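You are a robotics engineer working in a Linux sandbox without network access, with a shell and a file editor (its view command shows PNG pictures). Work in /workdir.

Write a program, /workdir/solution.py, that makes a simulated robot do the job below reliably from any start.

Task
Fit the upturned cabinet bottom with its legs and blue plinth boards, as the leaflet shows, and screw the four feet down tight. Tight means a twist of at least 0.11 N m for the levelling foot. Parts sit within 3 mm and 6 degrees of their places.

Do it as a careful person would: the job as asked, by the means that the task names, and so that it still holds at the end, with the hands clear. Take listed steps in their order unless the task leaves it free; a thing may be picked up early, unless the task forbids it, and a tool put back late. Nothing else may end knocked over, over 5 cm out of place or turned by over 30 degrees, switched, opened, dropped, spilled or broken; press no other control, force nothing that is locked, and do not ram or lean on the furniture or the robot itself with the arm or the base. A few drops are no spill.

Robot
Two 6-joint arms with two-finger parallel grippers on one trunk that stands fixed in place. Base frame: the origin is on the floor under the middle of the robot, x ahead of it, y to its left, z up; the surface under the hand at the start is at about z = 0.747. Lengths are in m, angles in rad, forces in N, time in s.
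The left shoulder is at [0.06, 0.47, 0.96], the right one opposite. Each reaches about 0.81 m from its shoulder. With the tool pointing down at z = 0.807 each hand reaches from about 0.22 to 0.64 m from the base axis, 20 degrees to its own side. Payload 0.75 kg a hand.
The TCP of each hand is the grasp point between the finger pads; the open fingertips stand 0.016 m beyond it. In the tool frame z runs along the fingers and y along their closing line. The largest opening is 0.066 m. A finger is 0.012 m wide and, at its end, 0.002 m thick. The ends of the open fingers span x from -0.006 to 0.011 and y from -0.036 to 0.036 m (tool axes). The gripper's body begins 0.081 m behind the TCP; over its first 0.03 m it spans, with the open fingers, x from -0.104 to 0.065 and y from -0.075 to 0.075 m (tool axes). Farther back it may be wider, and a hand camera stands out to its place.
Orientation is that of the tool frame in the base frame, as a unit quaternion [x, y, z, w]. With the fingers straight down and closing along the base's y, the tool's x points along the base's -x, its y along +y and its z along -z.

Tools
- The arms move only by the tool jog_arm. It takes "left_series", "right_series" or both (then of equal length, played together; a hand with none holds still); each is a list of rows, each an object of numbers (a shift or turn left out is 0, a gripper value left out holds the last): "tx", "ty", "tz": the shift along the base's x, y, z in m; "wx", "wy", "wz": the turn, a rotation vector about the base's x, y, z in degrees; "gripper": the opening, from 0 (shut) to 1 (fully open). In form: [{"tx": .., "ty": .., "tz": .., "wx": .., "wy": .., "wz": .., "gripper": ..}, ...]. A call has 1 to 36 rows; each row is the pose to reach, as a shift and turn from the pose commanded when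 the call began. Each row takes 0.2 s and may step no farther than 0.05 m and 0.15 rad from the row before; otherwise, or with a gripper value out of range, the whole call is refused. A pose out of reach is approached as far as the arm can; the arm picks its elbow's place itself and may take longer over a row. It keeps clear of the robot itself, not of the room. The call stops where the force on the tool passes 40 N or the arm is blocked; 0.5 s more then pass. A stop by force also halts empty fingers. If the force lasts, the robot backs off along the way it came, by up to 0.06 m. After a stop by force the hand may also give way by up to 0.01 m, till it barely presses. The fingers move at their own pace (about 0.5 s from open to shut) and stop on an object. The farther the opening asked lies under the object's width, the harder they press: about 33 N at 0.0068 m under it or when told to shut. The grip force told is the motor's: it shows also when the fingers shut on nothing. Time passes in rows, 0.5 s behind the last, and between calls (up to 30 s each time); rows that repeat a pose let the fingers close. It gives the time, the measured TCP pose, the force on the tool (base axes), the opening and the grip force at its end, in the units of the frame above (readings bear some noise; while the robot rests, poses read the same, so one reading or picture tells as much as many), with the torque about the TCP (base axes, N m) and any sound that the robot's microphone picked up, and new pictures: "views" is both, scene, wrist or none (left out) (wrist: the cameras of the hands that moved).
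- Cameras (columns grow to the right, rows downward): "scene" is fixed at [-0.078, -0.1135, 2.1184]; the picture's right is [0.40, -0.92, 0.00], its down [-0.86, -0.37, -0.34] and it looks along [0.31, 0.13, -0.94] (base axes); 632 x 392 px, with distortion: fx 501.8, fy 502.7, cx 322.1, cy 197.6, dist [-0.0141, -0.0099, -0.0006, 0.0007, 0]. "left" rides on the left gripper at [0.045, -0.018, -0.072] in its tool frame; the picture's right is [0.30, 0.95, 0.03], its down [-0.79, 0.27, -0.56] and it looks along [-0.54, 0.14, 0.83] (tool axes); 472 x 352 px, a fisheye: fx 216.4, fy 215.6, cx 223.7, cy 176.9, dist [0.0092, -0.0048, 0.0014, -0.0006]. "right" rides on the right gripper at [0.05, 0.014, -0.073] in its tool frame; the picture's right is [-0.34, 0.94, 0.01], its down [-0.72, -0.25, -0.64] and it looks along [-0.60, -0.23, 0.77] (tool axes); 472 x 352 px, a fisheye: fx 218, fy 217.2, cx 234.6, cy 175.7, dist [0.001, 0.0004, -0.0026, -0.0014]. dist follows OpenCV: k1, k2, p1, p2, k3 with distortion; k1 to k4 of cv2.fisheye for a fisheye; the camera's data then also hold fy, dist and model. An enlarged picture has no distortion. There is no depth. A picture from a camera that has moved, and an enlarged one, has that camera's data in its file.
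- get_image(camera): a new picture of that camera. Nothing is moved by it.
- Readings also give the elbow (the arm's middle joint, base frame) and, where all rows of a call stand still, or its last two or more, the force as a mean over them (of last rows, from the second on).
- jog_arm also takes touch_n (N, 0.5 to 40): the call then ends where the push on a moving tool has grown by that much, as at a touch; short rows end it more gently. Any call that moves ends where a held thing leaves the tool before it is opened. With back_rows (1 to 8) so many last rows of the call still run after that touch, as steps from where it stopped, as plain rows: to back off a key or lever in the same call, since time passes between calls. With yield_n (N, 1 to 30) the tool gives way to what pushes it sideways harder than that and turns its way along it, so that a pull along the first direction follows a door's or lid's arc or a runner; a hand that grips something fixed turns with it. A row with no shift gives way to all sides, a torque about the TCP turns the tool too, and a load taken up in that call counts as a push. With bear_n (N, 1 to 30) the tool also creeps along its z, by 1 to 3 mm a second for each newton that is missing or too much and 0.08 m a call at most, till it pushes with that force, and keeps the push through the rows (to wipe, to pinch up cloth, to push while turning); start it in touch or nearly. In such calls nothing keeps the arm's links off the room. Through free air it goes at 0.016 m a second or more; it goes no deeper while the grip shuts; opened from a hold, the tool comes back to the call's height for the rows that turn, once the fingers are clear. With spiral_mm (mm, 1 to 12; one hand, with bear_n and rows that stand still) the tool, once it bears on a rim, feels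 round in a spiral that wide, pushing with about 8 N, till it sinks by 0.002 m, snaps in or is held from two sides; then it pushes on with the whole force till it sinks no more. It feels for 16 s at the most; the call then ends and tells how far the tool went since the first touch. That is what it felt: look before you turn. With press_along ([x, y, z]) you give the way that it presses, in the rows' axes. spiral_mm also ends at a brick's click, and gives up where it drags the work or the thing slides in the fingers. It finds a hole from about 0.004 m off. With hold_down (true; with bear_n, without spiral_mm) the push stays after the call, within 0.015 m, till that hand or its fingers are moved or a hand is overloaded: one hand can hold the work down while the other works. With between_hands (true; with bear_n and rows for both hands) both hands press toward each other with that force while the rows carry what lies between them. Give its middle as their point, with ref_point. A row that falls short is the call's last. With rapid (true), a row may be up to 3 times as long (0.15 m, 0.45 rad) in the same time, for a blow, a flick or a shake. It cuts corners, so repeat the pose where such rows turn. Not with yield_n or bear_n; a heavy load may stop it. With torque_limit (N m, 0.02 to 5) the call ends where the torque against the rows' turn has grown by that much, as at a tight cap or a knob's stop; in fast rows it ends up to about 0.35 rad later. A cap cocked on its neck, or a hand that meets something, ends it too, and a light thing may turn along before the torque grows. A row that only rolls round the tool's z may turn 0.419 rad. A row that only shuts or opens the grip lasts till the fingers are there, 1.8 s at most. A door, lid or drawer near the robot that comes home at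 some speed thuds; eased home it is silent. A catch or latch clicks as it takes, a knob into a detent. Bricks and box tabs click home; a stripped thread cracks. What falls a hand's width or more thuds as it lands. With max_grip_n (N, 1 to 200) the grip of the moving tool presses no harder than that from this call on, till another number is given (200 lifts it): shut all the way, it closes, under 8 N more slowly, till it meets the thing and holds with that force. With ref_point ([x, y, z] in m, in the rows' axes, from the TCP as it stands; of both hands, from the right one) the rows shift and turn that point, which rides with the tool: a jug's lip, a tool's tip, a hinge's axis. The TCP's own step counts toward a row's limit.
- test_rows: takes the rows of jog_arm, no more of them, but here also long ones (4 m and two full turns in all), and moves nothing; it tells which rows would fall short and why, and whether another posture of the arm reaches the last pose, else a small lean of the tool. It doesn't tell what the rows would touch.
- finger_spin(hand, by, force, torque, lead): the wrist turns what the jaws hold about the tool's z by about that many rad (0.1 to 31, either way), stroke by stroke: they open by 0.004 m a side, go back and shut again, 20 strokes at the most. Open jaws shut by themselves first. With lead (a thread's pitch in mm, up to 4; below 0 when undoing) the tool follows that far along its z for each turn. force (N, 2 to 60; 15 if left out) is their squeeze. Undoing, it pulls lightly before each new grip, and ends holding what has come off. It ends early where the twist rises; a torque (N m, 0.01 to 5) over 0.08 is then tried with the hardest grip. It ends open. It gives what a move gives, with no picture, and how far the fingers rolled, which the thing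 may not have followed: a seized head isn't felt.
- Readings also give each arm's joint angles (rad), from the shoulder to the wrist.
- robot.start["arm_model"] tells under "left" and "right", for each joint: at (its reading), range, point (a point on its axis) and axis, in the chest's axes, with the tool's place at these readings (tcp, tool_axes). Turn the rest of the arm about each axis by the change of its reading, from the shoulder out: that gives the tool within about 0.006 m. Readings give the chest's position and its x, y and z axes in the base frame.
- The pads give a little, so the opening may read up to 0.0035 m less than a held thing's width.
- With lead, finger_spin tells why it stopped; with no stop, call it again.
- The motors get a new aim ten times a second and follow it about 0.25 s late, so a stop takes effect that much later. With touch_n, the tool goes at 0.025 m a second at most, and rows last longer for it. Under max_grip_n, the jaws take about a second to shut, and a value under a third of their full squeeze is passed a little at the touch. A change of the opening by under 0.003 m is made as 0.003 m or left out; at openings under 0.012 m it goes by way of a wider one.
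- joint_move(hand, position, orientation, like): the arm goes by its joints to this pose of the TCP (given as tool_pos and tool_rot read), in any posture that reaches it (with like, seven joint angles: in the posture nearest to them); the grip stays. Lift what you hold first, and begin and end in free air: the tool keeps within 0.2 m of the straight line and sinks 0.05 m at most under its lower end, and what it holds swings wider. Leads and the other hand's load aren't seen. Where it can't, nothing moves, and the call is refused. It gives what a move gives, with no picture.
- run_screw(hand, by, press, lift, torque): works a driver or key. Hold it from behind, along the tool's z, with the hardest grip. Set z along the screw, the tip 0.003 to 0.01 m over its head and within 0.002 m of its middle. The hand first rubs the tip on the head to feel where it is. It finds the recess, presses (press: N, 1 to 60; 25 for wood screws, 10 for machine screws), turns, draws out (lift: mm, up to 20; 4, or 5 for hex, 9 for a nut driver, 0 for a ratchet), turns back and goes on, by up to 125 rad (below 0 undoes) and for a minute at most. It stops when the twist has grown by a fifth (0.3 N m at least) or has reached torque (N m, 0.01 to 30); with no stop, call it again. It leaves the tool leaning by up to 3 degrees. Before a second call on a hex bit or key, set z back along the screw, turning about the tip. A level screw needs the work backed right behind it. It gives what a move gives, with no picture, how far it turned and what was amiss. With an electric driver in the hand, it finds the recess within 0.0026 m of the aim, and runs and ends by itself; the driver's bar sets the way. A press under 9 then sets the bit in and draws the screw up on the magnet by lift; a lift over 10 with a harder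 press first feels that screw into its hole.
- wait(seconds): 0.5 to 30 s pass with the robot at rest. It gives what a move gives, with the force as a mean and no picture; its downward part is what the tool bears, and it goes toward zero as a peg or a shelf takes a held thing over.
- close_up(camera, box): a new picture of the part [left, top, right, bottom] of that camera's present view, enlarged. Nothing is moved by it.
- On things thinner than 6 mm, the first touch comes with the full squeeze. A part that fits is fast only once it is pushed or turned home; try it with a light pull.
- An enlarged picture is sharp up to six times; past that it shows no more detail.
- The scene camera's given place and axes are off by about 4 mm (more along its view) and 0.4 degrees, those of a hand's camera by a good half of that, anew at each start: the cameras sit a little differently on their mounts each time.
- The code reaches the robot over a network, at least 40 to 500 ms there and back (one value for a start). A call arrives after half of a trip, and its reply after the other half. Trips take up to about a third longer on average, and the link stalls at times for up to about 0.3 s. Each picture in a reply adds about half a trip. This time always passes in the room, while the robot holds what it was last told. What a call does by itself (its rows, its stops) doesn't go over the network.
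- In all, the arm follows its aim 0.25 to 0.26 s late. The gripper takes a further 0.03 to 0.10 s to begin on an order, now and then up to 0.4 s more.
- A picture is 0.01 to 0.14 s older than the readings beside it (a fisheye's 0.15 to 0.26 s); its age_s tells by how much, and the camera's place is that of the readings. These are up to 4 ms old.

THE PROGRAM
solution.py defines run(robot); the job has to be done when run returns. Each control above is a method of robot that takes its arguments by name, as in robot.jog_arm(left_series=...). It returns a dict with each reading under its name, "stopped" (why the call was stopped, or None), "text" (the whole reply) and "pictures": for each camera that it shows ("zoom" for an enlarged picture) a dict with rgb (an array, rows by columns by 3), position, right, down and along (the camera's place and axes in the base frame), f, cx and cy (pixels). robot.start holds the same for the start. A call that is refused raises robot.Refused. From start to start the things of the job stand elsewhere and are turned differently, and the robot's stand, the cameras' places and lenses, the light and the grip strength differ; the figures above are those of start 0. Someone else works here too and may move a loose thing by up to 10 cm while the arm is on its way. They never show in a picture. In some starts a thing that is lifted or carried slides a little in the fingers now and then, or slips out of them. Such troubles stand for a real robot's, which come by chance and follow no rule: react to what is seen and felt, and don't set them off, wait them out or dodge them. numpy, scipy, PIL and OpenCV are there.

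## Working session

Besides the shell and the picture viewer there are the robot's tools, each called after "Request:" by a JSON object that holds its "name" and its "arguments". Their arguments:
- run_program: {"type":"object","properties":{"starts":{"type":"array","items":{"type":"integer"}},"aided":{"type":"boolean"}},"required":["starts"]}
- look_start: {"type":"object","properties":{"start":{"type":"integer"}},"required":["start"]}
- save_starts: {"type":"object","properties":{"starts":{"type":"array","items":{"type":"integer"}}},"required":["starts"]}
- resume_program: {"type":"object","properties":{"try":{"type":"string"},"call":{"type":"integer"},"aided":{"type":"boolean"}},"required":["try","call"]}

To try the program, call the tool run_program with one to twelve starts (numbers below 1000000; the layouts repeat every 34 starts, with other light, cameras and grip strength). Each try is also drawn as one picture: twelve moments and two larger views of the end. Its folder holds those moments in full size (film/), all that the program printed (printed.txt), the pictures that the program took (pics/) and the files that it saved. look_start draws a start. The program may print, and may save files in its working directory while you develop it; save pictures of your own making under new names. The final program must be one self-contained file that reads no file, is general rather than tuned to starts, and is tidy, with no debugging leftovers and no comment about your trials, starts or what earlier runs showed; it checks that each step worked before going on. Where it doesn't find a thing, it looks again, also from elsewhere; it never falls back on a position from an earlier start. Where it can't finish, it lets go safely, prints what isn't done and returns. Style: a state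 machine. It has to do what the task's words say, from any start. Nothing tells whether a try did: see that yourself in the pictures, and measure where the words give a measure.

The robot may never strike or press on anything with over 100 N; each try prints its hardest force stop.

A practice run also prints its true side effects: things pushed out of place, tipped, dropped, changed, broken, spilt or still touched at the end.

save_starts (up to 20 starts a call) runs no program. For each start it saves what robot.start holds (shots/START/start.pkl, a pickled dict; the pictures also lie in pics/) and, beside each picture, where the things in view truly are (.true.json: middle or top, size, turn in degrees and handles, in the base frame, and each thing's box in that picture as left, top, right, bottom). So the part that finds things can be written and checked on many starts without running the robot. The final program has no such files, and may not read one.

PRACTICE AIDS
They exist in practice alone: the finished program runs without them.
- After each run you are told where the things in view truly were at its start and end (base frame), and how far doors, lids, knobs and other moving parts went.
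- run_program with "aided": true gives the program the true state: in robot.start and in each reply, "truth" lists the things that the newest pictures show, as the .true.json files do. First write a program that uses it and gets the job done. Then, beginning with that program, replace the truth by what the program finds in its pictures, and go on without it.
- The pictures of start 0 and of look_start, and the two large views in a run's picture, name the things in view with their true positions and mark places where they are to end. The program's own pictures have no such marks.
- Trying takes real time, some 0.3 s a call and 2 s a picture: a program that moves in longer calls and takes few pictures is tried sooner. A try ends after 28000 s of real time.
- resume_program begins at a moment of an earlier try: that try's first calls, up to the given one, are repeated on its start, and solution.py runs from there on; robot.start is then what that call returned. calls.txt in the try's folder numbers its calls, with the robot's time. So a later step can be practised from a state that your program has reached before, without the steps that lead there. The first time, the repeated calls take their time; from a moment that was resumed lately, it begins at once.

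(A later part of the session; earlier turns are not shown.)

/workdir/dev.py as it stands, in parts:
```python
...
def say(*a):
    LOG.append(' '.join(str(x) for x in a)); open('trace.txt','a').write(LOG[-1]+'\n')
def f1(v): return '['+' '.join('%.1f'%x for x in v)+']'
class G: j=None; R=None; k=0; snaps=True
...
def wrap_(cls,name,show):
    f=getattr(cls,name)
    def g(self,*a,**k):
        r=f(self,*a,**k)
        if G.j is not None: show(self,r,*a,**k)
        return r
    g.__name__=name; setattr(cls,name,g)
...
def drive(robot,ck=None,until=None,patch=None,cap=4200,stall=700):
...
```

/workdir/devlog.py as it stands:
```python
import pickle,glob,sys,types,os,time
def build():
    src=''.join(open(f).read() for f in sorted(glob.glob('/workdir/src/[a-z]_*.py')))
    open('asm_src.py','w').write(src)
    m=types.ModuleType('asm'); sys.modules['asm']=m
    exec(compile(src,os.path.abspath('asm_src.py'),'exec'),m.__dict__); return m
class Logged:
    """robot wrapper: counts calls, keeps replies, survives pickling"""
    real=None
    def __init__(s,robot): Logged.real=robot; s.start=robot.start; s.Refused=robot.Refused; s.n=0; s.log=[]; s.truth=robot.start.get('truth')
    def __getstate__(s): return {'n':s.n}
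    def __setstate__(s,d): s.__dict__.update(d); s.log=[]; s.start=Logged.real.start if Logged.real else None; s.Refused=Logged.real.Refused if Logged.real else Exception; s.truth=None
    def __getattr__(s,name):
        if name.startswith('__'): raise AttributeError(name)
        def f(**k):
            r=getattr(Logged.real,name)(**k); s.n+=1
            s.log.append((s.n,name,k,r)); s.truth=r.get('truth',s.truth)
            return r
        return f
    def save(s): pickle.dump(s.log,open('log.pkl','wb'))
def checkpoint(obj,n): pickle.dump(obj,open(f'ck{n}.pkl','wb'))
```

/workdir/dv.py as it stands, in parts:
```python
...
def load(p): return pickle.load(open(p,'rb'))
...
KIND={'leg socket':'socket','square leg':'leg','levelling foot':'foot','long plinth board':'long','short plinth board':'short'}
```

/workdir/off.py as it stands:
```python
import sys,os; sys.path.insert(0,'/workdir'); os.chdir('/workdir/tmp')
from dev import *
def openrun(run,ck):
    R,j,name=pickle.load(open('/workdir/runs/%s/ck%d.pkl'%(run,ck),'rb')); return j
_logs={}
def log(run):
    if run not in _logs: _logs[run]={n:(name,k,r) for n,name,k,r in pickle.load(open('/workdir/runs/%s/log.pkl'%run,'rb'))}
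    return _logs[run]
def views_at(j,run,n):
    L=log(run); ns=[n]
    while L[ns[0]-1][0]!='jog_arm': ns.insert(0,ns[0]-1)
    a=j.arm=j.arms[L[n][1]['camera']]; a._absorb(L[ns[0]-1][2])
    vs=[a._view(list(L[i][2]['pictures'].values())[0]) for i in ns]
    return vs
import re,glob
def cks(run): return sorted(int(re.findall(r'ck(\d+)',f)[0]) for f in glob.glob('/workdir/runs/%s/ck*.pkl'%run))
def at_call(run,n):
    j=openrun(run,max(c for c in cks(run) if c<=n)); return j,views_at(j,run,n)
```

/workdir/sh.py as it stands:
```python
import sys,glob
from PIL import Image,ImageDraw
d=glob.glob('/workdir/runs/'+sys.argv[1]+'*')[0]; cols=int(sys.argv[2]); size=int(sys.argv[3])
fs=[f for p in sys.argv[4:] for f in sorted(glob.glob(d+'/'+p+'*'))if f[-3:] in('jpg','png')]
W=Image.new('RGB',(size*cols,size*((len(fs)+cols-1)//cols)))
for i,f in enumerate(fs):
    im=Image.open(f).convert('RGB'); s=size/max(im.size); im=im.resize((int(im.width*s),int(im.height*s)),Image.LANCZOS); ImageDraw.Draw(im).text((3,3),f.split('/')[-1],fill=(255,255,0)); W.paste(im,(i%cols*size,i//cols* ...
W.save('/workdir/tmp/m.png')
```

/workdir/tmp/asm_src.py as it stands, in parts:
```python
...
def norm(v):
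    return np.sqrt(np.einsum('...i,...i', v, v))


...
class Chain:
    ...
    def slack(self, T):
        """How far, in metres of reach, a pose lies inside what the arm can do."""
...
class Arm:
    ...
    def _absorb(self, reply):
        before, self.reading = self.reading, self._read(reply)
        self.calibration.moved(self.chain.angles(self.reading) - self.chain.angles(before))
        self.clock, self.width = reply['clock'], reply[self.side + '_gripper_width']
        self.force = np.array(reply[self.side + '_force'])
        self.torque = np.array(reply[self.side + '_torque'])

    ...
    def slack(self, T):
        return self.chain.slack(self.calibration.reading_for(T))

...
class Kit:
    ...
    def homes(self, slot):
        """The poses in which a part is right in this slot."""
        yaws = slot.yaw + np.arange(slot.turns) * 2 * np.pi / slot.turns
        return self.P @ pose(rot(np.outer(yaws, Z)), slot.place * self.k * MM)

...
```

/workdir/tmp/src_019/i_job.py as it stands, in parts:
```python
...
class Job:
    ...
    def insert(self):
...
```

View /workdir/runs/028_start4/film.png

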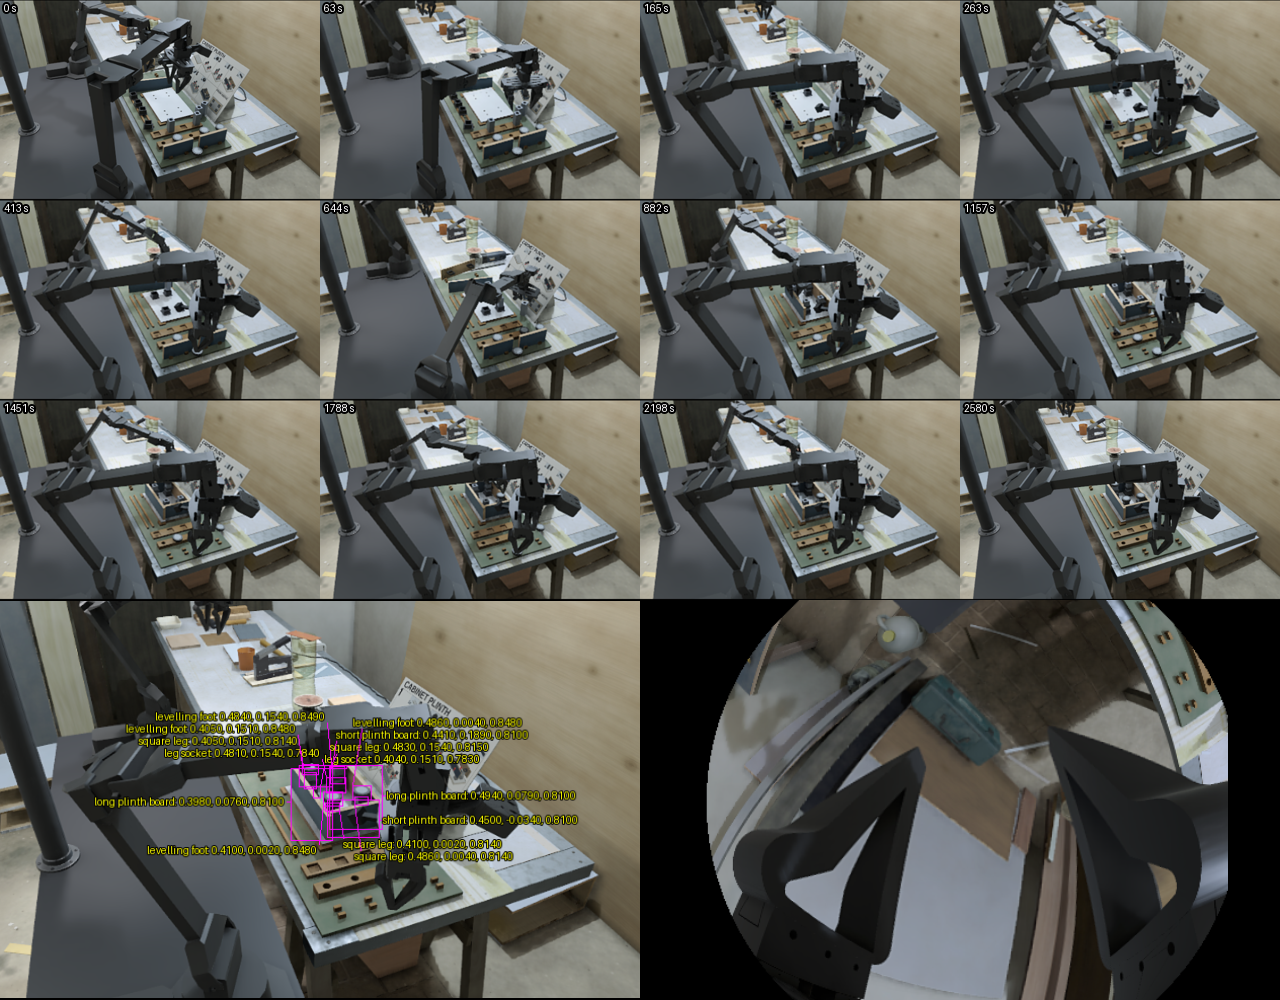

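```bash
cd /workdir && ls shots/7 shots/7/pics; python - <<'E'
import json
d=json.load(open('/workdir/shots/7/pics/000_scene.true.json'))
print(type(d)); 
for t in (d if isinstance(d,list) else d.get('things',d))[:6]: print(t)
E
cat solution.py; cat tr.py | head -40; tail -5 runs/028_start7/calls.txt
```

```text
shots/7:
pics
start.pkl

shots/7/pics:
000_left.json
000_left.png
000_left.true.json
000_right.json
000_right.png
000_right.true.json
000_scene.json
000_scene.png
000_scene.true.json
<class 'dict'>
{'name': 'leg socket', 'centre': [0.248, 0.243, 0.775], 'size': [0.043, 0.037, 0.034], 'yaw': 101.0, 'tilt': 0, 'foot_top_z': [0.758, 0.792], 'box': [207, 221, 227, 240]}
{'name': 'square leg', 'centre': [0.314, -0.046, 0.792], 'size': [0.024, 0.024, 0.065], 'yaw': 101.0, 'tilt': 0, 'foot_top_z': [0.759, 0.825], 'box': [335, 195, 347, 213]}
{'name': 'leg socket', 'centre': [0.265, 0.155, 0.775], 'size': [0.043, 0.037, 0.034], 'yaw': 87.0, 'tilt': 0, 'foot_top_z': [0.758, 0.792], 'box': [245, 216, 264, 233]}
{'name': 'square leg', 'centre': [0.548, 0.074, 0.79], 'size': [0.024, 0.024, 0.065], 'yaw': 6.0, 'tilt': 0, 'foot_top_z': [0.757, 0.823], 'box': [288, 100, 300, 121]}
{'name': 'leg socket', 'centre': [0.379, -0.044, 0.775], 'size': [0.043, 0.037, 0.034], 'yaw': 111.0, 'tilt': 4, 'foot_top_z': [0.757, 0.794], 'box': [330, 169, 351, 189]}
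{'name': 'square leg', 'centre': [0.435, -0.022, 0.792], 'size': [0.024, 0.024, 0.065], 'yaw': 101.0, 'tilt': 0, 'foot_top_z': [0.759, 0.825], 'box': [326, 144, 338, 164]}
import sys; sys.path.insert(0,'/workdir')
from dev import *
def run(robot): drive(robot)
import json,numpy as np
def things(s):
    th={}
    for c in ['scene','left','right']:
        for t in json.load(open(f'/workdir/shots/{s}/pics/000_{c}.true.json'))['things']:
            th[(t['name'],tuple(t['centre']))]=t
    return list(th.values())
1294 2470.5 s jog_arm
1295 2470.6 s close_up
1296 2472.7 s jog_arm
1297 2474.5 s jog_arm
1298 2474.5 s close_up
```

```bash
cd /workdir && cat >> dev.py <<'E'

def watch(robot,kinds=('leg','long','short','foot','socket')):
    """after each jog: note true changes of the fitted parts"""
    last={}
    def show(a,r,*x,**k):
        tr=robot.get_image(camera=a.side).get('truth') or []; j=G.j; o=[]
        for t in tr:
            kind=KIND.get(t['name'])
            if kind not in kinds: continue
            c=np.array(t['centre']); s=min((s for s in j.kit.slots if s.kind==kind),key=lambda s:norm((at(j.kit.homes(s)[0],j.kit.shapes[kind].middle)-c)[:2]))
            if norm((at(j.kit.homes(s)[0],j.kit.shapes[kind].middle)-c))>0.03: continue
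            nm=''.join(w[0] for w in s.name.split()[:-1])+kind[:2].upper()
            v=(*np.rint(c*1e3).astype(int),int(t['yaw']%90) if kind!='foot' else 0,t['tilt'])
            if last.get(nm)!=v: o.append('%s %d,%d,%d y%d t%d'%(nm,*v))
            last[nm]=v
        if o: say('      TRUE #%d'%G.R.n,'; '.join(o))
    wrap_(Arm,'jog',show)
E
cat > solution.py <<'E'
import sys; sys.path.insert(0,'/workdir')
from dev import *
def run(robot):
    watch(robot)
    drive(robot,ck='028_start7/ck579.pkl',until=lambda j,n:sum(s.done for s in j.kit.slots)>13)
E
cd tmp && python -c "
import sys; sys.path.insert(0,'/workdir')
import solution; print('ok')"
```

```text
ok
```

Request:
{"name": "resume_program", "arguments": {"try": "028_start7", "call": 579, "aided": true}}

```text
start 7: the program ran to its end; ended at 1332 s after 138 calls; force stops 0; side effects: none; picture: runs/029_start7/film.png
truly, at the start (base frame, m): leg socket middle [0.248, 0.243, 0.775], turned 101.0 degrees; square leg middle [0.314, -0.046, 0.792], turned 101.0 degrees; leg socket middle [0.265, 0.155, 0.775], turned 87.0 degrees; square leg middle [0.548, 0.074, 0.79], turned 6.0 degrees; leg socket middle [0.379, -0.044, 0.775], turned 111.0 degrees; square leg middle [0.435, -0.022, 0.792], turned 101.0 degrees; leg socket middle [0.288, 0.024, 0.775], turned 99.0 degrees; square leg middle [0.548, -0.008, 0.79], turned -109.0 degrees; long plinth board middle [0.352, 0.335, 0.79], turned 14.0 degrees; short plinth board middle [0.371, -0.168, 0.79], turned -169.0 degrees; long plinth board middle [0.299, 0.472, 0.79], turned -176.0 degrees; short plinth board middle [0.52, -0.138, 0.79], turned -169.0 degrees; levelling foot middle [0.327, -0.112, 0.773], turned -176.0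 degrees; levelling foot middle [0.387, -0.1, 0.773], turned 90.0 degrees; levelling foot middle [0.448, -0.088, 0.773], turned -34.0 degrees; levelling foot middle [0.332, -0.236, 0.758], turned -130.0 degrees
truly, at the end (base frame, m): leg socket middle [0.451, 0.1, 0.779], turned 100.0 degrees; square leg middle [0.428, 0.238, 0.809], turned 100.0 degrees; leg socket middle [0.354, 0.223, 0.779], turned 101.0 degrees; square leg middle [0.353, 0.223, 0.808], turned 101.0 degrees; leg socket middle [0.381, 0.086, 0.78], turned 101.0 degrees; square leg middle [0.451, 0.1, 0.808], turned 102.0 degrees; leg socket middle [0.425, 0.237, 0.781], turned 101.0 degrees; square leg middle [0.38, 0.086, 0.808], turned -79.0 degrees; long plinth board middle [0.448, 0.171, 0.804], turned 99.0 degrees; short plinth board middle [0.42, 0.059, 0.804], turned 11.0 degrees; long plinth board middle [0.357, 0.153, 0.804], turned -79.0 degrees; short plinth board middle [0.38, 0.265, 0.804], turned 12.0 degrees; levelling foot middle [0.431, 0.239, 0.841], turned 34.0 degrees; levelling foot middle [0.451, 0.1, 0.84], turned 142.0 degrees; levelling foot middle [0.451, -0.088, 0.773], turned -34.0 degrees; levelling foot middle [0.332, -0.236, 0.758], turned -130.0 degrees
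14 done {'choose': 6, 'approach': 5, 'grasp': 5, 'carry': 1, 'enter': 1, 'screw': 5, 'release': 5, 'verify': 1} real 241
```

```bash
cd /workdir; grep -v -E 'see |CHOOSE' runs/029_start7/trace.txt | cut -c1-330
```

```text
APPROACH #579 t=1150 real=1 far right foot left cost 2.6 final True lean 23/23 at [391.4 -100.2 772.6]
      TRUE #580 frSO 449,100,780 y11 t4; flLE 423,238,808 y10 t0; nlSO 353,224,779 y11 t1; nlLE 352,224,808 y11 t1; nrSO 380,87,780 y11 t3; frLE 447,100,809 y11 t4; flSO 423,238,779 y10 t0; nrLE 378,86,809 y11 t3; flLO 444,170,804 y10 t0; rsSH 418,59,804 y10 t0; nlLO 356,154,804 y11 t0; lsSH 379,265,804 y12 t0; flFO 423,238,840 
GRASP #584 t=1167 real=12 
      TRUE #586 frSO 451,100,779 y11 t2; flLE 424,237,808 y10 t0; nlSO 354,223,779 y11 t1; nlLE 353,223,808 y11 t1; nrSO 381,86,780 y11 t3; frLE 450,99,808 y11 t2; flSO 424,237,779 y11 t0; nrLE 380,86,809 y11 t3; flLO 445,170,804 y10 t0; rsSH 420,58,804 y11 t0; nlLO 357,153,804 y11 t0; lsSH 380,265,804 y12 t0; flFO 424,237,840 y
    grip 0.0 -> 37.4 F [-5.5 8.1 2.9] [2.6 0.2 1.0 -0.0 0.4 0.5]
CARRY #586 t=1170 real=17 
      TRUE #587 frSO 451,100,780 y11 t2; frLE 450,100,808 y11 t2; nrLE 379,86,809 y11 t3; rsSH 420,59,804 y11 t0
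ENTER #591 t=1182 real=32 
      TRUE #592 frFO 449,98,861 y0 t1
    hover 21.3 [-1.2 0.4 21.7 -0.1 0.2 0.1] F [1.8 -1.4 2.4] #592
    opening [-0.0 0.0 0.0 0.0 0.0 0.0]
      TRUE #595 frFO 449,100,858 y0 t1
    hover 17.8 [-0.0 0.2 17.9 -0.3 -0.1 -0.0] F [2.2 -1.7 2.3] #595
      TRUE #596 frFO 448,101,854 y0 t1
      TRUE #597 frFO 448,100,850 y0 t1
      TRUE #598 frSO 451,100,779 y12 t1; flLE 424,238,808 y10 t0; frLE 450,100,808 y12 t0; flLO 446,170,804 y10 t0; flFO 424,238,840 y0 t0; frFO 450,100,848 y0 t0
      TRUE #599 frSO 451,100,779 y12 t0; flLE 424,238,808 y11 t0; frLE 451,100,807 y12 t0; frFO 450,100,847 y0 t0
      TRUE #600 frLE 450,100,808 y12 t0
    press 4 to 6.3 [0.2 -0.9 7.4 0.1 0.2 0.2] F [-6.8 5.0 5.2] load 4.4 #600
SCREW #600 t=1194 real=50 
      TRUE #601 frSO 451,100,779 y11 t0; frLE 450,100,808 y11 t0; frFO 450,100,847 y0 t1
    wind 2 rows, turned before 0 left [0.8 0.3 0.3 -0.2 0.0 0.2] F [-10.5 6.7 2.9] M [-0.16  0.01  0.12] w37.4 h 7.6
RELEASE #601 t=1195 real=54 
      TRUE #602 frSO 451,100,779 y11 t1; frLE 450,100,810 y11 t1; frFO 450,100,849 y0 t1
      TRUE #603 frSO 451,100,779 y11 t0; frLE 451,100,808 y11 t0; flLO 446,170,804 y11 t0; frFO 451,100,847 y0 t0
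    grip 48.6 -> 48.6 F [-8.3 4.6 -0.6] 
APPROACH #604 t=1199 real=61 far right foot left cost 0.0 final True lean 0/0 at [457.5 98.8 847.0]
GRASP #608 t=1208 real=67 
      TRUE #610 flLE 424,237,808 y11 t0; frLE 451,100,808 y11 t1; flFO 424,237,840 y0 t0; frFO 452,101,847 y0 t1
    grip 0.0 -> 38.5 F [2.8 -2.4 3.5] [1.0 1.2 0.2 -0.2 -0.1 0.1]
SCREW #610 t=1211 real=71 
      TRUE #611 frSO 451,100,779 y10 t0; frLE 451,100,808 y9 t1; frFO 451,101,845 y0 t1
      TRUE #612 frLE 451,100,808 y9 t0; nrLE 380,86,809 y11 t3; frFO 451,100,844 y0 t0
    wind 41 rows, turned before 16 left [0.3 0.5 0.0 -0.1 0.1 0.5] F [5.2 -3.6 0.5] M [ 0.   -0.14  0.07] w38.5 h 5.0
RELEASE #612 t=1221 real=94 
      TRUE #613 nrSO 381,86,780 y11 t2
    grip 48.6 -> 48.6 F [4.9 -5.2 0.5] 
APPROACH #615 t=1225 real=100 far right foot left cost 0.0 final True lean 0/0 at [457.4 99.8 841.6]
GRASP #621 t=1244 real=112 
      TRUE #623 frLE 451,100,808 y10 t0; frFO 452,100,844 y0 t0
    grip 0.0 -> 38.5 F [3.0 -2.5 4.6] [1.0 -0.3 0.9 -0.0 0.2 0.2]
SCREW #623 t=1247 real=116 
      TRUE #624 frLE 451,100,808 y9 t0; nrLE 380,86,809 y11 t2; flLO 447,170,804 y11 t0; frFO 451,100,842 y0 t0
    wind 41 rows, turned before 343 left [-0.3 0.5 -0.0 -0.0 -0.1 0.4] F [4.3 -3.7 2.8] M [-0.08  0.02  0.1 ] w38.5 h 2.1
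RELEASE #625 t=1259 real=145 
    grip 48.6 -> 48.2 F [1.6 -1.8 0.6] 
APPROACH #628 t=1263 real=151 far right foot left cost 0.0 final True lean 0/0 at [457.2 99.9 838.9]
GRASP #634 t=1282 real=163 
      TRUE #636 frLE 452,100,808 y10 t0; frFO 452,101,842 y0 t0
    grip 0.0 -> 38.2 F [4.1 -2.3 4.8] [0.6 0.6 -0.8 0.3 -0.0 0.3]
SCREW #636 t=1285 real=166 
      TRUE #637 frSO 452,100,779 y10 t0; frLE 452,99,808 y10 t1; frFO 451,99,840 y0 t1
     !! #638 stopped in row 17 (left hand): the torque grew by the amount asked; the commanded pose is now the measured one
      TRUE #638 frSO 451,100,779 y9 t0; flLE 427,238,809 y11 t4; frLE 451,100,808 y7 t1; flSO 425,237,780 y11 t4; flLO 448,170,804 y10 t0; flFO 429,238,841 y0 t4; frFO 451,100,840 y0 t1
    wind 67 rows, turned before 671 left [-0.2 -2.2 0.5 -0.4 0.1 63.2] F [-1.0 1.0 0.7] M [-0.07 -0.06  0.13] w38.2 h 0.3
RELEASE #638 t=1300 real=202 
      TRUE #640 frSO 451,100,779 y10 t0; frLE 451,100,808 y11 t0; frFO 451,100,840 y0 t0
    grip 48.6 -> 48.2 F [2.6 -2.3 -1.4] 
APPROACH #641 t=1304 real=208 far right foot left cost 0.0 final True lean 0/0 at [457.5 99.2 837.1]
GRASP #648 t=1322 real=221 
    grip 0.0 -> 37.4 F [-0.8 1.6 1.0] [0.5 0.7 -0.1 -0.1 -0.0 0.2]
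SCREW #650 t=1326 real=225 
     !! #651 stopped in row 4 (left hand): the torque grew by the amount asked; the commanded pose is now the measured one
      TRUE #651 frSO 451,100,779 y9 t0; flLE 428,238,810 y10 t6; frLE 451,100,808 y7 t0; flSO 425,237,781 y11 t6; nrLE 380,86,808 y11 t2; flLO 448,171,804 y9 t0; flFO 431,239,841 y0 t6
    wind 83 rows, turned before 940 left [1.5 1.7 2.5 0.1 0.2 -33.8] F [-1.8 1.8 1.8] M [-0.07 -0.17  0.11] w37.4 h 0.4
RELEASE #651 t=1327 real=230 
      TRUE #652 flLE 428,238,809 y10 t6
      TRUE #653 frSO 451,100,779 y10 t0; frLE 451,100,808 y12 t0
    grip 48.6 -> 48.6 F [-2.9 1.9 -0.8] 
VERIFY #654 t=1332 real=239 
    misfit [0.5 0.0 0.5 -0.2 0.0 0.5] True
```

```bash
cd /workdir && sed -n '/APPROACH #644/,/#745/p' runs/028_start3/trace.txt | grep -v opening | cut -c1-150 | head -70; python sh.py 028_start3 3 440 s659 s662 s673 s683; ls runs/028_start3/s6[5-9]*
```

```text
APPROACH #644 t=1174 real=1380 far right foot right cost 6.0 final True lean 37/38 at [470.6 -272.5 761.5]
     see foot 0.90 124 [1.3 -1.1 -3.3 -0.1 -0.1 -3.9] #649
     see foot 0.86 124 [0.2 -0.2 3.5 0.2 -0.1 -3.6] #651
     see foot 0.87 124 [-0.2 0.0 0.2 0.1 -0.2 -3.5] #653
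GRASP #653 t=1210 real=1402 
    grip 0.0 -> 38.2 F [-4.9 -0.7 2.0] [0.5 0.8 0.9 -0.2 -0.0 0.4]
CARRY #655 t=1213 real=1405 
     see foot 0.79 110 [1.4 0.2 0.1 -0.6 1.3 -1.7] #660
     see work 0.51 1512 [-0.8 -0.3 -2.1 -0.2 0.2 -0.3] #660
ENTER #660 t=1230 real=1422 
    hover 21.3 [-1.3 -0.2 18.2 0.2 0.4 0.1] F [-1.9 -3.1 2.3] #661
     see foot 0.81 110 [-0.2 -0.0 0.2 -0.5 0.9 -2.2] #663
     see work 0.51 1484 [-0.5 0.2 1.4 0.1 -0.1 -0.1] #663
    hover 17.8 [0.7 0.4 18.6 -0.2 0.1 0.0] F [0.7 -1.4 2.1] #664
    press 4 to 6.3 [0.5 0.2 11.6 -0.1 -0.1 0.1] F [2.2 3.9 6.4] load 4.5 #669
BACK_OUT #669 t=1240 real=1442 
ENTER #671 t=1242 real=1448 
    hover 21.3 [2.0 -1.7 32.5 -0.4 -0.8 -0.0] F [2.0 0.7 5.6] #672
     see foot 0.79 110 [-0.1 0.1 -0.5 -0.3 0.6 -2.6] #674
     see work 0.49 1526 [0.1 -0.3 1.5 0.1 -0.1 -0.1] #674
     see work 0.53 1527 [1.2 -0.1 2.2 -0.0 -0.2 0.3] #674
    hover 17.8 [2.3 -2.1 30.0 -1.1 -0.7 0.2] F [-0.9 -1.9 13.4] #676
    press 4 to 6.3 [1.8 -2.3 30.5 -0.4 -0.6 0.4] F [-1.2 -3.2 15.2] load 4.9 #679
BACK_OUT #679 t=1254 real=1480 
ENTER #681 t=1256 real=1486 
    hover 21.3 [2.3 -1.7 30.6 -0.4 -0.9 0.0] F [0.6 -0.6 18.9] #682
     see foot 0.77 110 [-0.2 -0.1 0.4 -0.3 0.8 -2.7] #684
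     see work 0.47 1519 [-0.1 -0.3 -0.3 0.1 0.1 -0.2] #684
     see work 0.47 1519 [-0.4 -0.4 -0.3 0.1 -0.1 -0.3] #684
    hover 17.8 [3.2 -2.7 30.9 -0.7 -0.9 0.1] F [0.0 -0.1 23.0] #685
    press 5 to 6.3 [2.3 -1.6 30.9 -0.4 -0.6 -0.0] F [-6.8 -10.3 24.0] load 5.0 #688
BACK_OUT #688 t=1265 real=1512 
ENTER #690 t=1267 real=1518 
    hover 21.3 [3.5 -2.4 30.4 -0.7 -1.1 -0.1] F [-7.4 -10.3 27.0] #691
     see foot 0.79 110 [-0.2 -0.1 0.6 -0.3 0.7 -2.0] #693
     see work 0.46 1529 [-0.1 0.1 0.4 0.1 -0.0 -0.1] #693
     see work 0.46 1532 [-0.4 -0.2 0.4 0.1 -0.1 -0.2] #693
    hover 17.8 [4.5 -4.0 30.6 -0.7 -1.1 0.3] F [-1.6 -3.0 32.4] #694
     !! #698 stopped in row 2 (right hand): the force on the tool passed its limit at 40 N (the readings are from after the stop); the commanded pose 
    press 6 to 6.3 [3.6 -1.4 30.4 -0.3 -0.5 0.4] F [6.1 7.5 1.6] load 0.0 #698
BACK_OUT #698 t=1277 real=1547 
ENTER #700 t=1279 real=1553 
    hover 21.3 [2.8 -1.9 30.4 -0.8 -1.0 0.4] F [2.8 3.5 11.0] #701
     see foot 0.79 110 [-0.1 -0.1 0.8 0.1 -0.1 -1.5] #703
     see work 0.47 1552 [0.4 0.6 0.2 0.1 -0.2 0.1] #703
     see work 0.47 1523 [0.8 0.6 0.0 0.1 -0.1 0.3] #703
    hover 17.8 [4.4 -2.2 30.8 -1.0 -1.0 0.4] F [-4.2 -7.0 18.3] #705
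    press 6 to 6.3 [2.2 -0.8 30.7 -0.3 -0.4 -0.1] F [-2.3 -4.2 20.9] load 6.5 #709
BACK_OUT #709 t=1291 real=1587 
ENTER #711 t=1293 real=1594 
    hover 21.3 [1.8 -2.7 30.7 -0.4 -0.8 -0.1] F [-2.0 -3.5 22.9] #712
     see foot 0.79 110 [-0.1 0.1 0.1 -0.3 0.6 -1.5] #714
     see work 0.47 1552 [0.3 -0.1 0.0 0.1 -0.0 -0.0] #714
     see work 0.50 1538 [4.0 0.6 0.8 -0.1 -0.1 1.4] #714
    hover 17.8 [2.3 -3.4 30.6 -0.9 -1.1 0.1] F [-7.3 -10.5 28.2] #715
    press 6 to 6.3 [2.2 -2.8 30.7 -0.4 -0.4 0.2] F [-3.7 -5.7 29.7] load 6.8 #719
BACK_OUT #719 t=1303 real=1623 
ENTER #721 t=1306 real=1629 
    hover 21.3 [3.0 -3.3 29.7 -0.8 -0.9 -0.1] F [-10.0 -14.6 31.0] #722
     see foot 0.77 119 [-0.4 -0.3 1.4 -0.9 1.9 -0.8] #724
     see work 0.48 1531 [0.2 -0.0 0.0 0.1 -0.0 -0.0] #724
     see work 0.48 1538 [0.2 -0.3 -0.1 0.2 -0.0 -0.0] #724
     !! #725 stopped in row 6 (right hand): the force on the tool passed its limit at 40 N (the readings are from after the stop); the commanded pose 
    hover 17.8 [4.6 -3.5 31.3 -1.1 -1.1 0.2] F [5.2 6.1 0.6] #725
    press 7 to 6.3 [0.8 0.6 10.6 0.1 -0.1 0.1] F [4.5 7.4 8.3] load 7.4 #736
SCREW #736 t=1322 real=1673 
    wind 2 rows, turned before 0 left [-1.3 -0.1 0.5 0.6 0.3 0.2] F [-5.1 -9.0 2.5] M [ 0.23 -0.14  0.1 ] w38.0 h 10.9
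RELEASE #737 t=1323 real=1675 
    grip 48.7 -> 49.0 F [7.7 11.9 -1.1] 
CHOOSE #740 t=1327 real=1680 
runs/028_start3/s651_163_foot.jpg
runs/028_start3/s653_164_foot.jpg
runs/028_start3/s660_165_foot.jpg
runs/028_start3/s660_166_work.jpg
runs/028_start3/s663_167_foot.jpg
runs/028_start3/s663_168_work.jpg
runs/028_start3/s674_169_foot.jpg
runs/028_start3/s674_170_work.jpg
runs/028_start3/s674_171_work.jpg
runs/028_start3/s684_172_foot.jpg
runs/028_start3/s684_173_work.jpg
runs/028_start3/s684_174_work.jpg
runs/028_start3/s693_175_foot.jpg
runs/028_start3/s693_176_work.jpg
runs/028_start3/s693_177_work.jpgTraceback (most recent call last):
    fh = fp.fileno()
         ^^^^^^^^^
AttributeError: '_idat' object has no attribute 'fileno'

During handling of the above exception, another exception occurred:

Traceback (most recent call last):
  File "/workdir/sh.py", line 8, in <module>
    W.save('/workdir/tmp/m.png')
    ~~~~~~^^^^^^^^^^^^^^^^^^^^^^
ValueError: cannot write empty image
```

```bash
cd /workdir && cat > tmp/q1.py <<'E'
import sys; sys.path.insert(0,'/workdir')
from off import *
run='028_start3'; L=log(run); j=openrun(run,660); a=j.arm
np.set_printoptions(precision=3)
for n in list(range(657,700))+list(range(720,738)):
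    name,k,r=L[n]
    if name!='jog_arm': continue
    a._absorb(r); l=k['right_series'][-1]
    print(n,len(k['right_series']),f1([l[c]*1e3 for c in('tx','ty','tz')]),f1(a.reading[:3,3]*1e3),np.array(r['right_joint angles']),f1(a.force),'slack %.1f'%(a.chain.slack(a.reading)*1e3), 'el',f1(np.array(r['right_elbow'])*1e3))
E
python tmp/q1.py; python sh.py 028_start3 3 440 s660 s674_169
```

```text
657 36 [65.5 144.8 99.6] [526.7 -129.0 914.3] [ 0.588  0.559  0.     1.307  0.166  0.862 -0.438] [-7.8 -5.5 -1.8] slack 85.1 el [233.9 -354.1 1182.8]
658 32 [-1.3 154.9 -25.0] [529.9 27.4 893.1] [ 0.908  0.953  0.     0.731 -0.419  0.918 -2.522] [2.1 1.7 2.7] slack 15.6 el [231.9 -250.0 1084.8]
661 6 [-3.8 0.3 -18.4] [526.2 26.4 871.7] [ 0.915  0.953  0.     0.806 -0.459  0.852 -2.471] [-1.9 -3.1 2.3] slack 22.3 el [230.0 -248.9 1084.9]
664 6 [-0.5 1.2 -0.4] [525.4 28.7 873.0] [ 0.922  0.939  0.     0.845 -0.496  0.808 -2.431] [0.7 -1.4 2.1] slack 25.4 el [227.9 -248.9 1089.0]
665 2 [3.9 -4.8 -3.6] [526.1 27.2 870.0] [ 0.918  0.939  0.     0.853 -0.497  0.801 -2.429] [-5.7 -7.1 2.5] slack 26.3 el [228.0 -250.0 1089.0]
666 2 [-2.1 1.9 -3.5] [524.7 27.6 866.6] [ 0.918  0.942  0.     0.853 -0.487  0.801 -2.431] [-5.6 -6.2 2.4] slack 25.9 el [229.0 -249.2 1087.9]
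667 2 [0.4 -0.1 -3.2] [525.2 28.2 866.2] [ 0.92   0.944  0.     0.853 -0.499  0.796 -2.421] [-2.7 -1.6 4.8] slack 26.5 el [227.9 -248.9 1087.1]
668 2 [1.1 -2.4 -3.7] [525.5 28.6 866.0] [ 0.92   0.944  0.     0.855 -0.501  0.789 -2.426] [-0.4 1.0 6.2] slack 26.9 el [228.1 -248.8 1087.8]
669 2 [-0.6 -0.9 -2.4] [525.6 28.5 866.0] [ 0.92   0.944  0.     0.855 -0.499  0.789 -2.426] [2.2 3.9 6.4] slack 26.8 el [228.9 -249.0 1088.1]
670 3 [0.8 6.2 20.1] [525.7 28.6 866.0] [ 0.92   0.946  0.     0.853 -0.499  0.789 -2.426] [-2.5 -3.7 1.1] slack 26.6 el [228.9 -249.0 1086.8]
671 2 [1.1 1.1 20.3] [524.8 28.4 869.0] [ 0.918  0.939  0.     0.852 -0.487  0.799 -2.442] [2.2 1.4 -4.7] slack 26.3 el [228.1 -249.9 1089.1]
672 7 [-3.5 -1.5 -14.9] [527.6 29.3 886.7] [ 0.918  0.923  0.     0.831 -0.485  0.819 -2.443] [2.0 0.7 5.6] slack 24.3 el [227.0 -250.9 1093.2]
675 6 [-1.4 -1.5 -11.6] [528.6 30.2 886.4] [ 0.92   0.916  0.     0.859 -0.522  0.785 -2.409] [0.4 -0.2 10.1] slack 26.5 el [226.1 -252.0 1096.0]
676 6 [-2.3 -2.3 -11.1] [527.9 29.4 885.9] [ 0.92   0.913  0.     0.864 -0.517  0.785 -2.417] [-0.9 -1.9 13.4] slack 27.4 el [226.1 -252.0 1096.0]
677 2 [3.6 -4.2 3.1] [528.5 29.1 886.3] [ 0.916  0.916  0.     0.852 -0.496  0.796 -2.438] [-4.8 -7.0 10.0] slack 26.1 el [227.1 -252.1 1095.0]
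678 2 [-6.8 1.2 -9.2] [528.4 28.9 886.3] [ 0.916  0.916  0.     0.852 -0.496  0.796 -2.438] [1.9 0.1 14.2] slack 26.3 el [227.1 -252.1 1095.0]
679 2 [-0.7 -0.5 -2.9] [528.3 28.8 886.2] [ 0.916  0.916  0.     0.852 -0.496  0.796 -2.438] [-1.2 -3.2 15.2] slack 26.5 el [227.1 -252.1 1095.0]
680 3 [7.5 2.4 21.0] [528.0 29.1 886.1] [ 0.916  0.915  0.     0.853 -0.492  0.794 -2.442] [3.7 5.2 11.8] slack 26.7 el [227.0 -253.0 1095.9]
681 2 [-1.4 -0.8 -19.7] [529.9 30.5 885.9] [ 0.913  0.911  0.     0.871 -0.503  0.759 -2.435] [1.6 1.4 17.4] slack 28.3 el [227.1 -253.2 1096.9]
682 6 [-5.6 -0.8 -7.9] [527.8 29.3 886.1] [ 0.918  0.915  0.     0.857 -0.501  0.791 -2.424] [0.6 -0.6 18.9] slack 26.7 el [226.9 -251.9 1096.0]
685 6 [-1.0 -0.7 -12.3] [529.3 30.8 885.6] [ 0.92   0.918  0.     0.862 -0.527  0.773 -2.4  ] [0.0 -0.1 23.0] slack 27.3 el [226.0 -252.0 1095.0]
686 2 [-2.9 -2.3 5.8] [528.8 30.3 885.7] [ 0.92   0.916  0.     0.862 -0.524  0.78  -2.402] [5.1 4.1 18.8] slack 27.3 el [226.0 -251.9 1095.9]
687 2 [-1.0 -1.2 -11.7] [528.4 30.3 885.6] [ 0.922  0.915  0.     0.862 -0.522  0.782 -2.407] [3.2 4.2 24.8] slack 27.3 el [226.0 -251.9 1095.9]
688 2 [-0.4 -0.8 -3.5] [528.3 30.2 885.7] [ 0.922  0.916  0.     0.86  -0.52   0.785 -2.407] [-6.8 -10.3 24.0] slack 27.0 el [226.0 -251.9 1095.9]
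689 3 [6.7 3.3 21.4] [528.5 30.8 885.6] [ 0.922  0.918  0.     0.855 -0.52   0.785 -2.409] [2.5 4.2 19.4] slack 26.4 el [226.2 -251.1 1095.1]
690 2 [-0.9 -0.5 -20.0] [530.2 31.6 885.3] [ 0.922  0.923  0.     0.855 -0.538  0.775 -2.389] [-7.3 -9.4 26.2] slack 26.5 el [226.0 -251.0 1094.0]
691 6 [-6.0 -2.0 -8.3] [528.4 30.4 885.1] [ 0.922  0.913  0.     0.873 -0.531  0.766 -2.395] [-7.4 -10.3 27.0] slack 28.6 el [226.0 -252.0 1096.1]
694 6 [-3.1 -2.3 -11.9] [529.1 31.2 884.8] [ 0.922  0.909  0.     0.888 -0.546  0.744 -2.381] [-1.6 -3.0 32.4] slack 30.2 el [225.1 -252.1 1097.0]
695 2 [-3.7 -2.8 13.2] [526.9 29.5 884.5] [ 0.922  0.899  0.     0.906 -0.543  0.744 -2.381] [8.4 11.3 26.4] slack 32.1 el [223.9 -253.1 1100.0]
696 2 [0.4 0.7 -13.4] [526.0 29.6 884.5] [ 0.923  0.901  0.     0.897 -0.543  0.754 -2.384] [-9.8 -14.4 29.7] slack 31.0 el [223.9 -253.1 1100.0]
697 2 [-1.8 -3.5 -9.2] [525.7 29.7 884.5] [ 0.923  0.902  0.     0.895 -0.539  0.756 -2.393] [-10.7 -17.1 33.8] slack 30.8 el [223.7 -252.9 1099.0]
698 2 [0.0 -1.1 -2.4] [526.7 30.8 884.7] [ 0.923  0.906  0.     0.888 -0.541  0.756 -2.391] [6.1 7.5 1.6] slack 29.9 el [224.0 -252.0 1098.0]
699 3 [1.6 0.0 5.5] [526.9 30.5 884.8] [ 0.923  0.906  0.     0.887 -0.536  0.757 -2.395] [2.8 4.1 -1.3] slack 29.8 el [224.8 -253.0 1098.0]
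720 3 [8.6 3.7 25.0] [529.0 31.1 883.9] [ 0.923  0.911  0.     0.887 -0.559  0.747 -2.379] [1.9 4.2 23.2] slack 29.7 el [225.2 -252.2 1097.1]
721 2 [-1.3 -0.8 -19.8] [531.4 32.4 883.7] [ 0.923  0.918  0.     0.881 -0.571  0.738 -2.37 ] [-10.5 -15.5 30.8] slack 29.1 el [226.1 -250.9 1095.1]
722 6 [-6.7 -2.2 -8.3] [529.7 30.5 882.9] [ 0.923  0.906  0.     0.904 -0.572  0.728 -2.36 ] [-10.0 -14.6 31.0] slack 31.7 el [225.0 -252.0 1098.0]
725 6 [-3.1 -2.3 -12.6] [529.7 31.6 882.8] [ 0.927  0.89   0.     0.958 -0.649  0.668 -2.283] [5.2 6.1 0.6] slack 37.4 el [221.9 -253.0 1103.0]
726 2 [-3.5 -4.5 6.4] [525.4 27.5 882.5] [ 0.927  0.876  0.     0.974 -0.625  0.686 -2.304] [8.7 13.0 -2.2] slack 39.4 el [221.1 -255.4 1106.1]
727 2 [3.4 -2.0 -13.4] [525.7 26.4 881.2] [ 0.925  0.878  0.     0.97  -0.613  0.693 -2.314] [-6.9 -8.2 0.8] slack 38.9 el [222.0 -254.9 1106.1]
728 2 [-6.1 1.4 -8.8] [525.4 26.1 878.8] [ 0.927  0.878  0.     0.981 -0.628  0.682 -2.297] [2.1 1.9 2.5] slack 39.9 el [220.8 -255.2 1106.0]
729 2 [1.6 1.9 2.1] [525.2 26.4 875.9] [ 0.927  0.883  0.     0.979 -0.627  0.682 -2.297] [-6.7 -9.0 2.2] slack 39.7 el [222.0 -253.9 1104.0]
730 2 [-0.0 0.3 -3.3] [525.5 26.9 872.6] [ 0.927  0.892  0.     0.972 -0.625  0.682 -2.297] [-4.2 -6.5 2.8] slack 39.1 el [222.9 -253.0 1102.0]
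731 2 [-1.9 -2.5 -9.2] [525.3 27.5 869.2] [ 0.927  0.899  0.     0.972 -0.63   0.677 -2.292] [2.1 1.6 3.1] slack 39.1 el [223.0 -252.9 1100.1]
732 2 [0.1 -0.0 -3.5] [525.3 27.7 866.0] [ 0.927  0.904  0.     0.972 -0.634  0.672 -2.286] [2.1 2.8 2.8] slack 39.4 el [223.8 -252.0 1099.0]
733 2 [-0.1 0.1 -3.5] [525.4 28.4 862.6] [ 0.929  0.909  0.     0.976 -0.644  0.663 -2.276] [4.0 3.8 3.6] slack 39.4 el [224.1 -250.9 1097.1]
734 2 [2.5 -2.3 -3.5] [525.4 28.8 862.5] [ 0.929  0.909  0.     0.977 -0.648  0.66  -2.276] [1.6 2.0 5.9] slack 39.6 el [224.1 -250.9 1097.1]
735 2 [1.3 -2.7 -3.5] [525.6 28.8 862.4] [ 0.929  0.909  0.     0.979 -0.653  0.656 -2.267] [1.2 3.3 8.1] slack 40.0 el [224.1 -250.9 1097.1]
736 2 [-0.9 -0.7 -1.6] [525.6 28.7 862.3] [ 0.929  0.908  0.     0.983 -0.656  0.653 -2.267] [4.5 7.4 8.3] slack 40.2 el [223.9 -250.8 1098.0]
737 2 [-1.5 10.0 16.2] [524.6 29.8 865.1] [ 0.984  1.028  0.     0.742 -0.749  0.942 -2.011] [-5.1 -9.0 2.5] slack 16.4 el [219.0 -229.9 1063.9]
```

View /workdir/tmp/m.png

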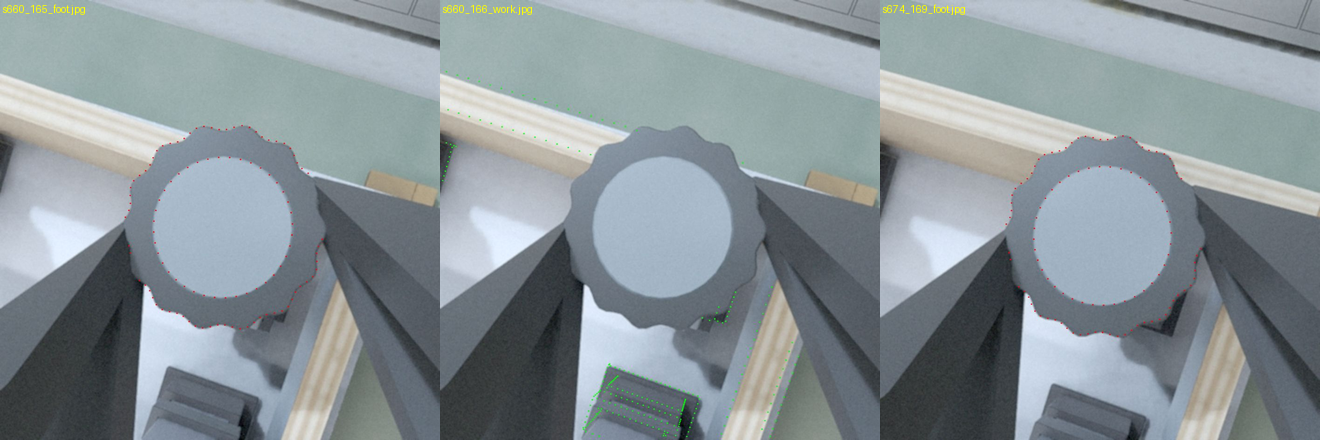

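```bash
cd /workdir && for r in 3 4 5 7; do echo == $r; awk '/^APPROACH/{f=($0~/foot/)} /^SET_DOWN/{if(f)c=9} c>0{print; c--}' runs/028_start$r/trace.txt | grep -v -E 'CHOOSE|RELEASE' | cut -c1-140 | head -24; done
```

```text
== 3
SET_DOWN #939 t=1736 real=2175 
    hover 6.0 [-0.8 0.4 5.9 0.2 0.1 -0.1] F [-0.6 -1.4 2.3] #940
    press 2 to 0.0 [-0.4 0.7 -2.5 0.2 0.1 0.3] F [-2.0 -2.2 5.6] load 2.7 #944
    grip 48.7 -> 48.5 F [0.4 -0.2 -0.6] 
APPROACH #947 t=1747 real=2190 near left foot left cost -0.1 final True lean 8/8 at [351.1 -66.5 782.0]
     see foot 0.25 185 [9.1 0.2 -3.4 0.1 0.1 -1.5] #952
INSPECT #952 t=1770 real=2204 
== 4
SET_DOWN #536 t=1133 real=1198 
    hover 6.0 [0.2 -0.9 7.1 -0.2 0.0 -0.4] F [1.8 1.0 3.0] #537
    press 2 to 0.0 [-0.9 1.5 -4.4 0.3 0.4 0.0] F [0.7 -1.7 7.6] load 0.9 #542
    grip 50.9 -> 51.2 F [-0.4 -1.4 -1.5] 
APPROACH #545 t=1147 real=1218 far left foot left cost 1.1 final True lean 22/23 at [305.7 -130.2 783.4]
     see foot 0.22 186 [-3.1 0.3 -4.0 0.1 -0.1 -4.0] #550
INSPECT #550 t=1172 real=1232 
SET_DOWN #569 t=1246 real=1301 
    hover 6.0 [-0.5 -0.8 5.4 0.1 -0.2 -0.1] F [1.5 1.3 2.9] #570
    press 2 to 0.0 [-1.0 1.6 -5.1 0.2 0.4 0.2] F [0.1 3.1 3.3] load 0.0 #573
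    grip 50.9 -> 51.2 F [0.3 0.9 0.8] 
APPROACH #576 t=1258 real=1318 far left foot left cost 1.2 final True lean 23/23 at [305.6 -130.8 782.7]
     see foot 0.77 186 [6.0 0.0 -8.2 0.6 -0.1 0.0] #581
     see foot 0.76 183 [0.3 0.1 -0.3 0.1 -0.3 0.2] #583
SET_DOWN #872 t=2008 real=2181 
    hover 6.0 [-0.6 -0.2 5.5 -0.0 0.1 0.1] F [1.1 0.4 2.2] #873
    press 2 to 0.0 [-0.9 -0.0 -4.8 0.1 0.1 -0.1] F [-2.5 -4.8 2.9] load 0.7 #878
    grip 50.9 -> 50.8 F [0.9 0.7 -0.8] 
APPROACH #881 t=2023 real=2200 near left foot left cost 1.1 final True lean 23/23 at [307.2 -130.3 782.7]
     see foot 0.79 184 [4.0 1.2 -8.1 0.2 0.1 -1.3] #886
     see foot 0.79 186 [0.1 -0.1 -0.4 -0.0 -0.1 -1.2] #888
== 5
SET_DOWN #616 t=1402 real=1626 
    hover 6.0 [2.8 -2.2 7.3 -0.3 -0.4 -0.3] F [0.1 0.7 1.8] #618
    press 2 to 0.0 [-0.5 0.6 -4.9 0.4 0.1 0.1] F [-0.5 0.2 3.7] load 1.6 #625
    grip 49.9 -> 50.0 F [-2.0 -3.1 -0.6] 
APPROACH #628 t=1422 real=1645 far right foot left cost 1.0 final True lean 15/15 at [357.7 -78.1 789.1]
     see foot 0.76 186 [-2.1 0.4 0.2 0.9 -2.0 -0.1] #633
     see foot 0.77 186 [0.1 0.3 0.0 0.7 -0.7 0.1] #637
SET_DOWN #792 t=1836 real=2116 
    hover 6.0 [0.4 0.5 4.2 0.1 0.1 -0.2] F [-0.2 0.8 2.1] #793
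    press 2 to 0.0 [-1.6 -0.9 -4.6 0.1 0.5 0.4] F [-0.1 -0.1 2.4] load 0.4 #796
    grip 49.9 -> 49.7 F [-0.5 -0.4 -0.6] 
APPROACH #799 t=1850 real=2127 near left foot left cost 0.1 final True lean 8/8 at [330.5 -80.5 789.4]
     see foot 0.23 184 [3.0 5.1 2.0 -0.3 -0.1 -6.5] #804
INSPECT #804 t=1875 real=2141 
SET_DOWN #823 t=1944 real=2199 
    hover 6.0 [0.3 -4.3 12.2 -0.6 -0.5 -0.1] F [0.9 -0.1 14.9] #824
    press 2 to 0.0 [0.3 -4.2 12.2 -0.6 -0.5 -0.3] F [2.7 0.2 12.2] load 3.3 #825
    grip 49.9 -> 49.7 F [0.3 0.2 2.2] 
APPROACH #828 t=1955 real=2217 near left foot left cost 0.3 final True lean 14/15 at [333.7 -78.0 806.3]
     see foot 0.81 183 [-0.2 2.4 -2.0 -0.0 0.3 -8.0] #833
     see foot 0.78 188 [0.7 -1.5 2.7 -0.4 0.1 -8.2] #836
== 7
SET_DOWN #744 t=1449 real=1746 
    hover 6.0 [-0.2 0.7 5.4 -0.1 -0.1 0.0] F [0.7 -1.4 2.4] #745
    press 2 to 0.0 [0.8 0.1 1.3 0.2 -0.0 0.3] F [-1.7 5.3 6.7] load 2.9 #748
    grip 48.6 -> 48.6 F [0.8 -1.2 1.7] 
APPROACH #751 t=1460 real=1755 near left foot left cost -0.3 final True lean 0/0 at [337.8 -43.2 781.5]
     see foot 0.33 146 [-13.4 -4.3 -10.0 0.0 0.2 0.6] #753
INSPECT #753 t=1468 real=1760 
SET_DOWN #850 t=1653 real=1990 
    hover 6.0 [0.1 0.6 5.7 0.3 -0.2 -0.1] F [0.5 -0.7 2.1] #852
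    press 2 to 0.0 [-0.1 -0.4 -3.5 0.1 -0.2 0.4] F [-0.3 -0.9 5.1] load 2.9 #857
    grip 48.6 -> 48.6 F [-1.0 2.9 -0.6] 
APPROACH #860 t=1667 real=2008 near left foot left cost -0.4 final True lean 0/0 at [309.6 -47.8 777.0]
     see foot 0.79 178 [0.3 -0.2 -3.8 -0.5 -0.6 2.7] #862
     see foot 0.73 180 [0.0 0.1 3.2 0.2 -0.1 2.7] #864
SET_DOWN #948 t=1802 real=2211 
    hover 6.0 [0.3 0.7 4.2 0.1 -0.3 -0.1] F [0.2 -1.5 2.1] #949
    press 2 to 0.0 [0.3 0.0 -2.3 0.1 -0.2 0.0] F [3.2 -5.9 9.0] load 3.3 #953
    grip 48.6 -> 48.6 F [-3.5 7.1 -0.5] 
APPROACH #956 t=1813 real=2226 near left foot left cost -0.3 final True lean 0/0 at [337.8 -42.2 778.1]
     see foot 0.79 179 [-0.3 0.9 -4.9 -0.5 0.0 2.0] #958
     see foot 0.77 182 [0.4 0.3 2.7 0.0 -0.3 2.2] #960
SET_DOWN #1043 t=1946 real=2426 
    hover 6.0 [0.7 -0.5 4.1 -0.1 -0.3 0.3] F [-0.4 -0.7 2.6] #1044
    press 2 to 0.0 [0.2 0.8 -2.2 0.1 0.0 0.1] F [2.0 -5.0 9.3] load 3.3 #1048
```

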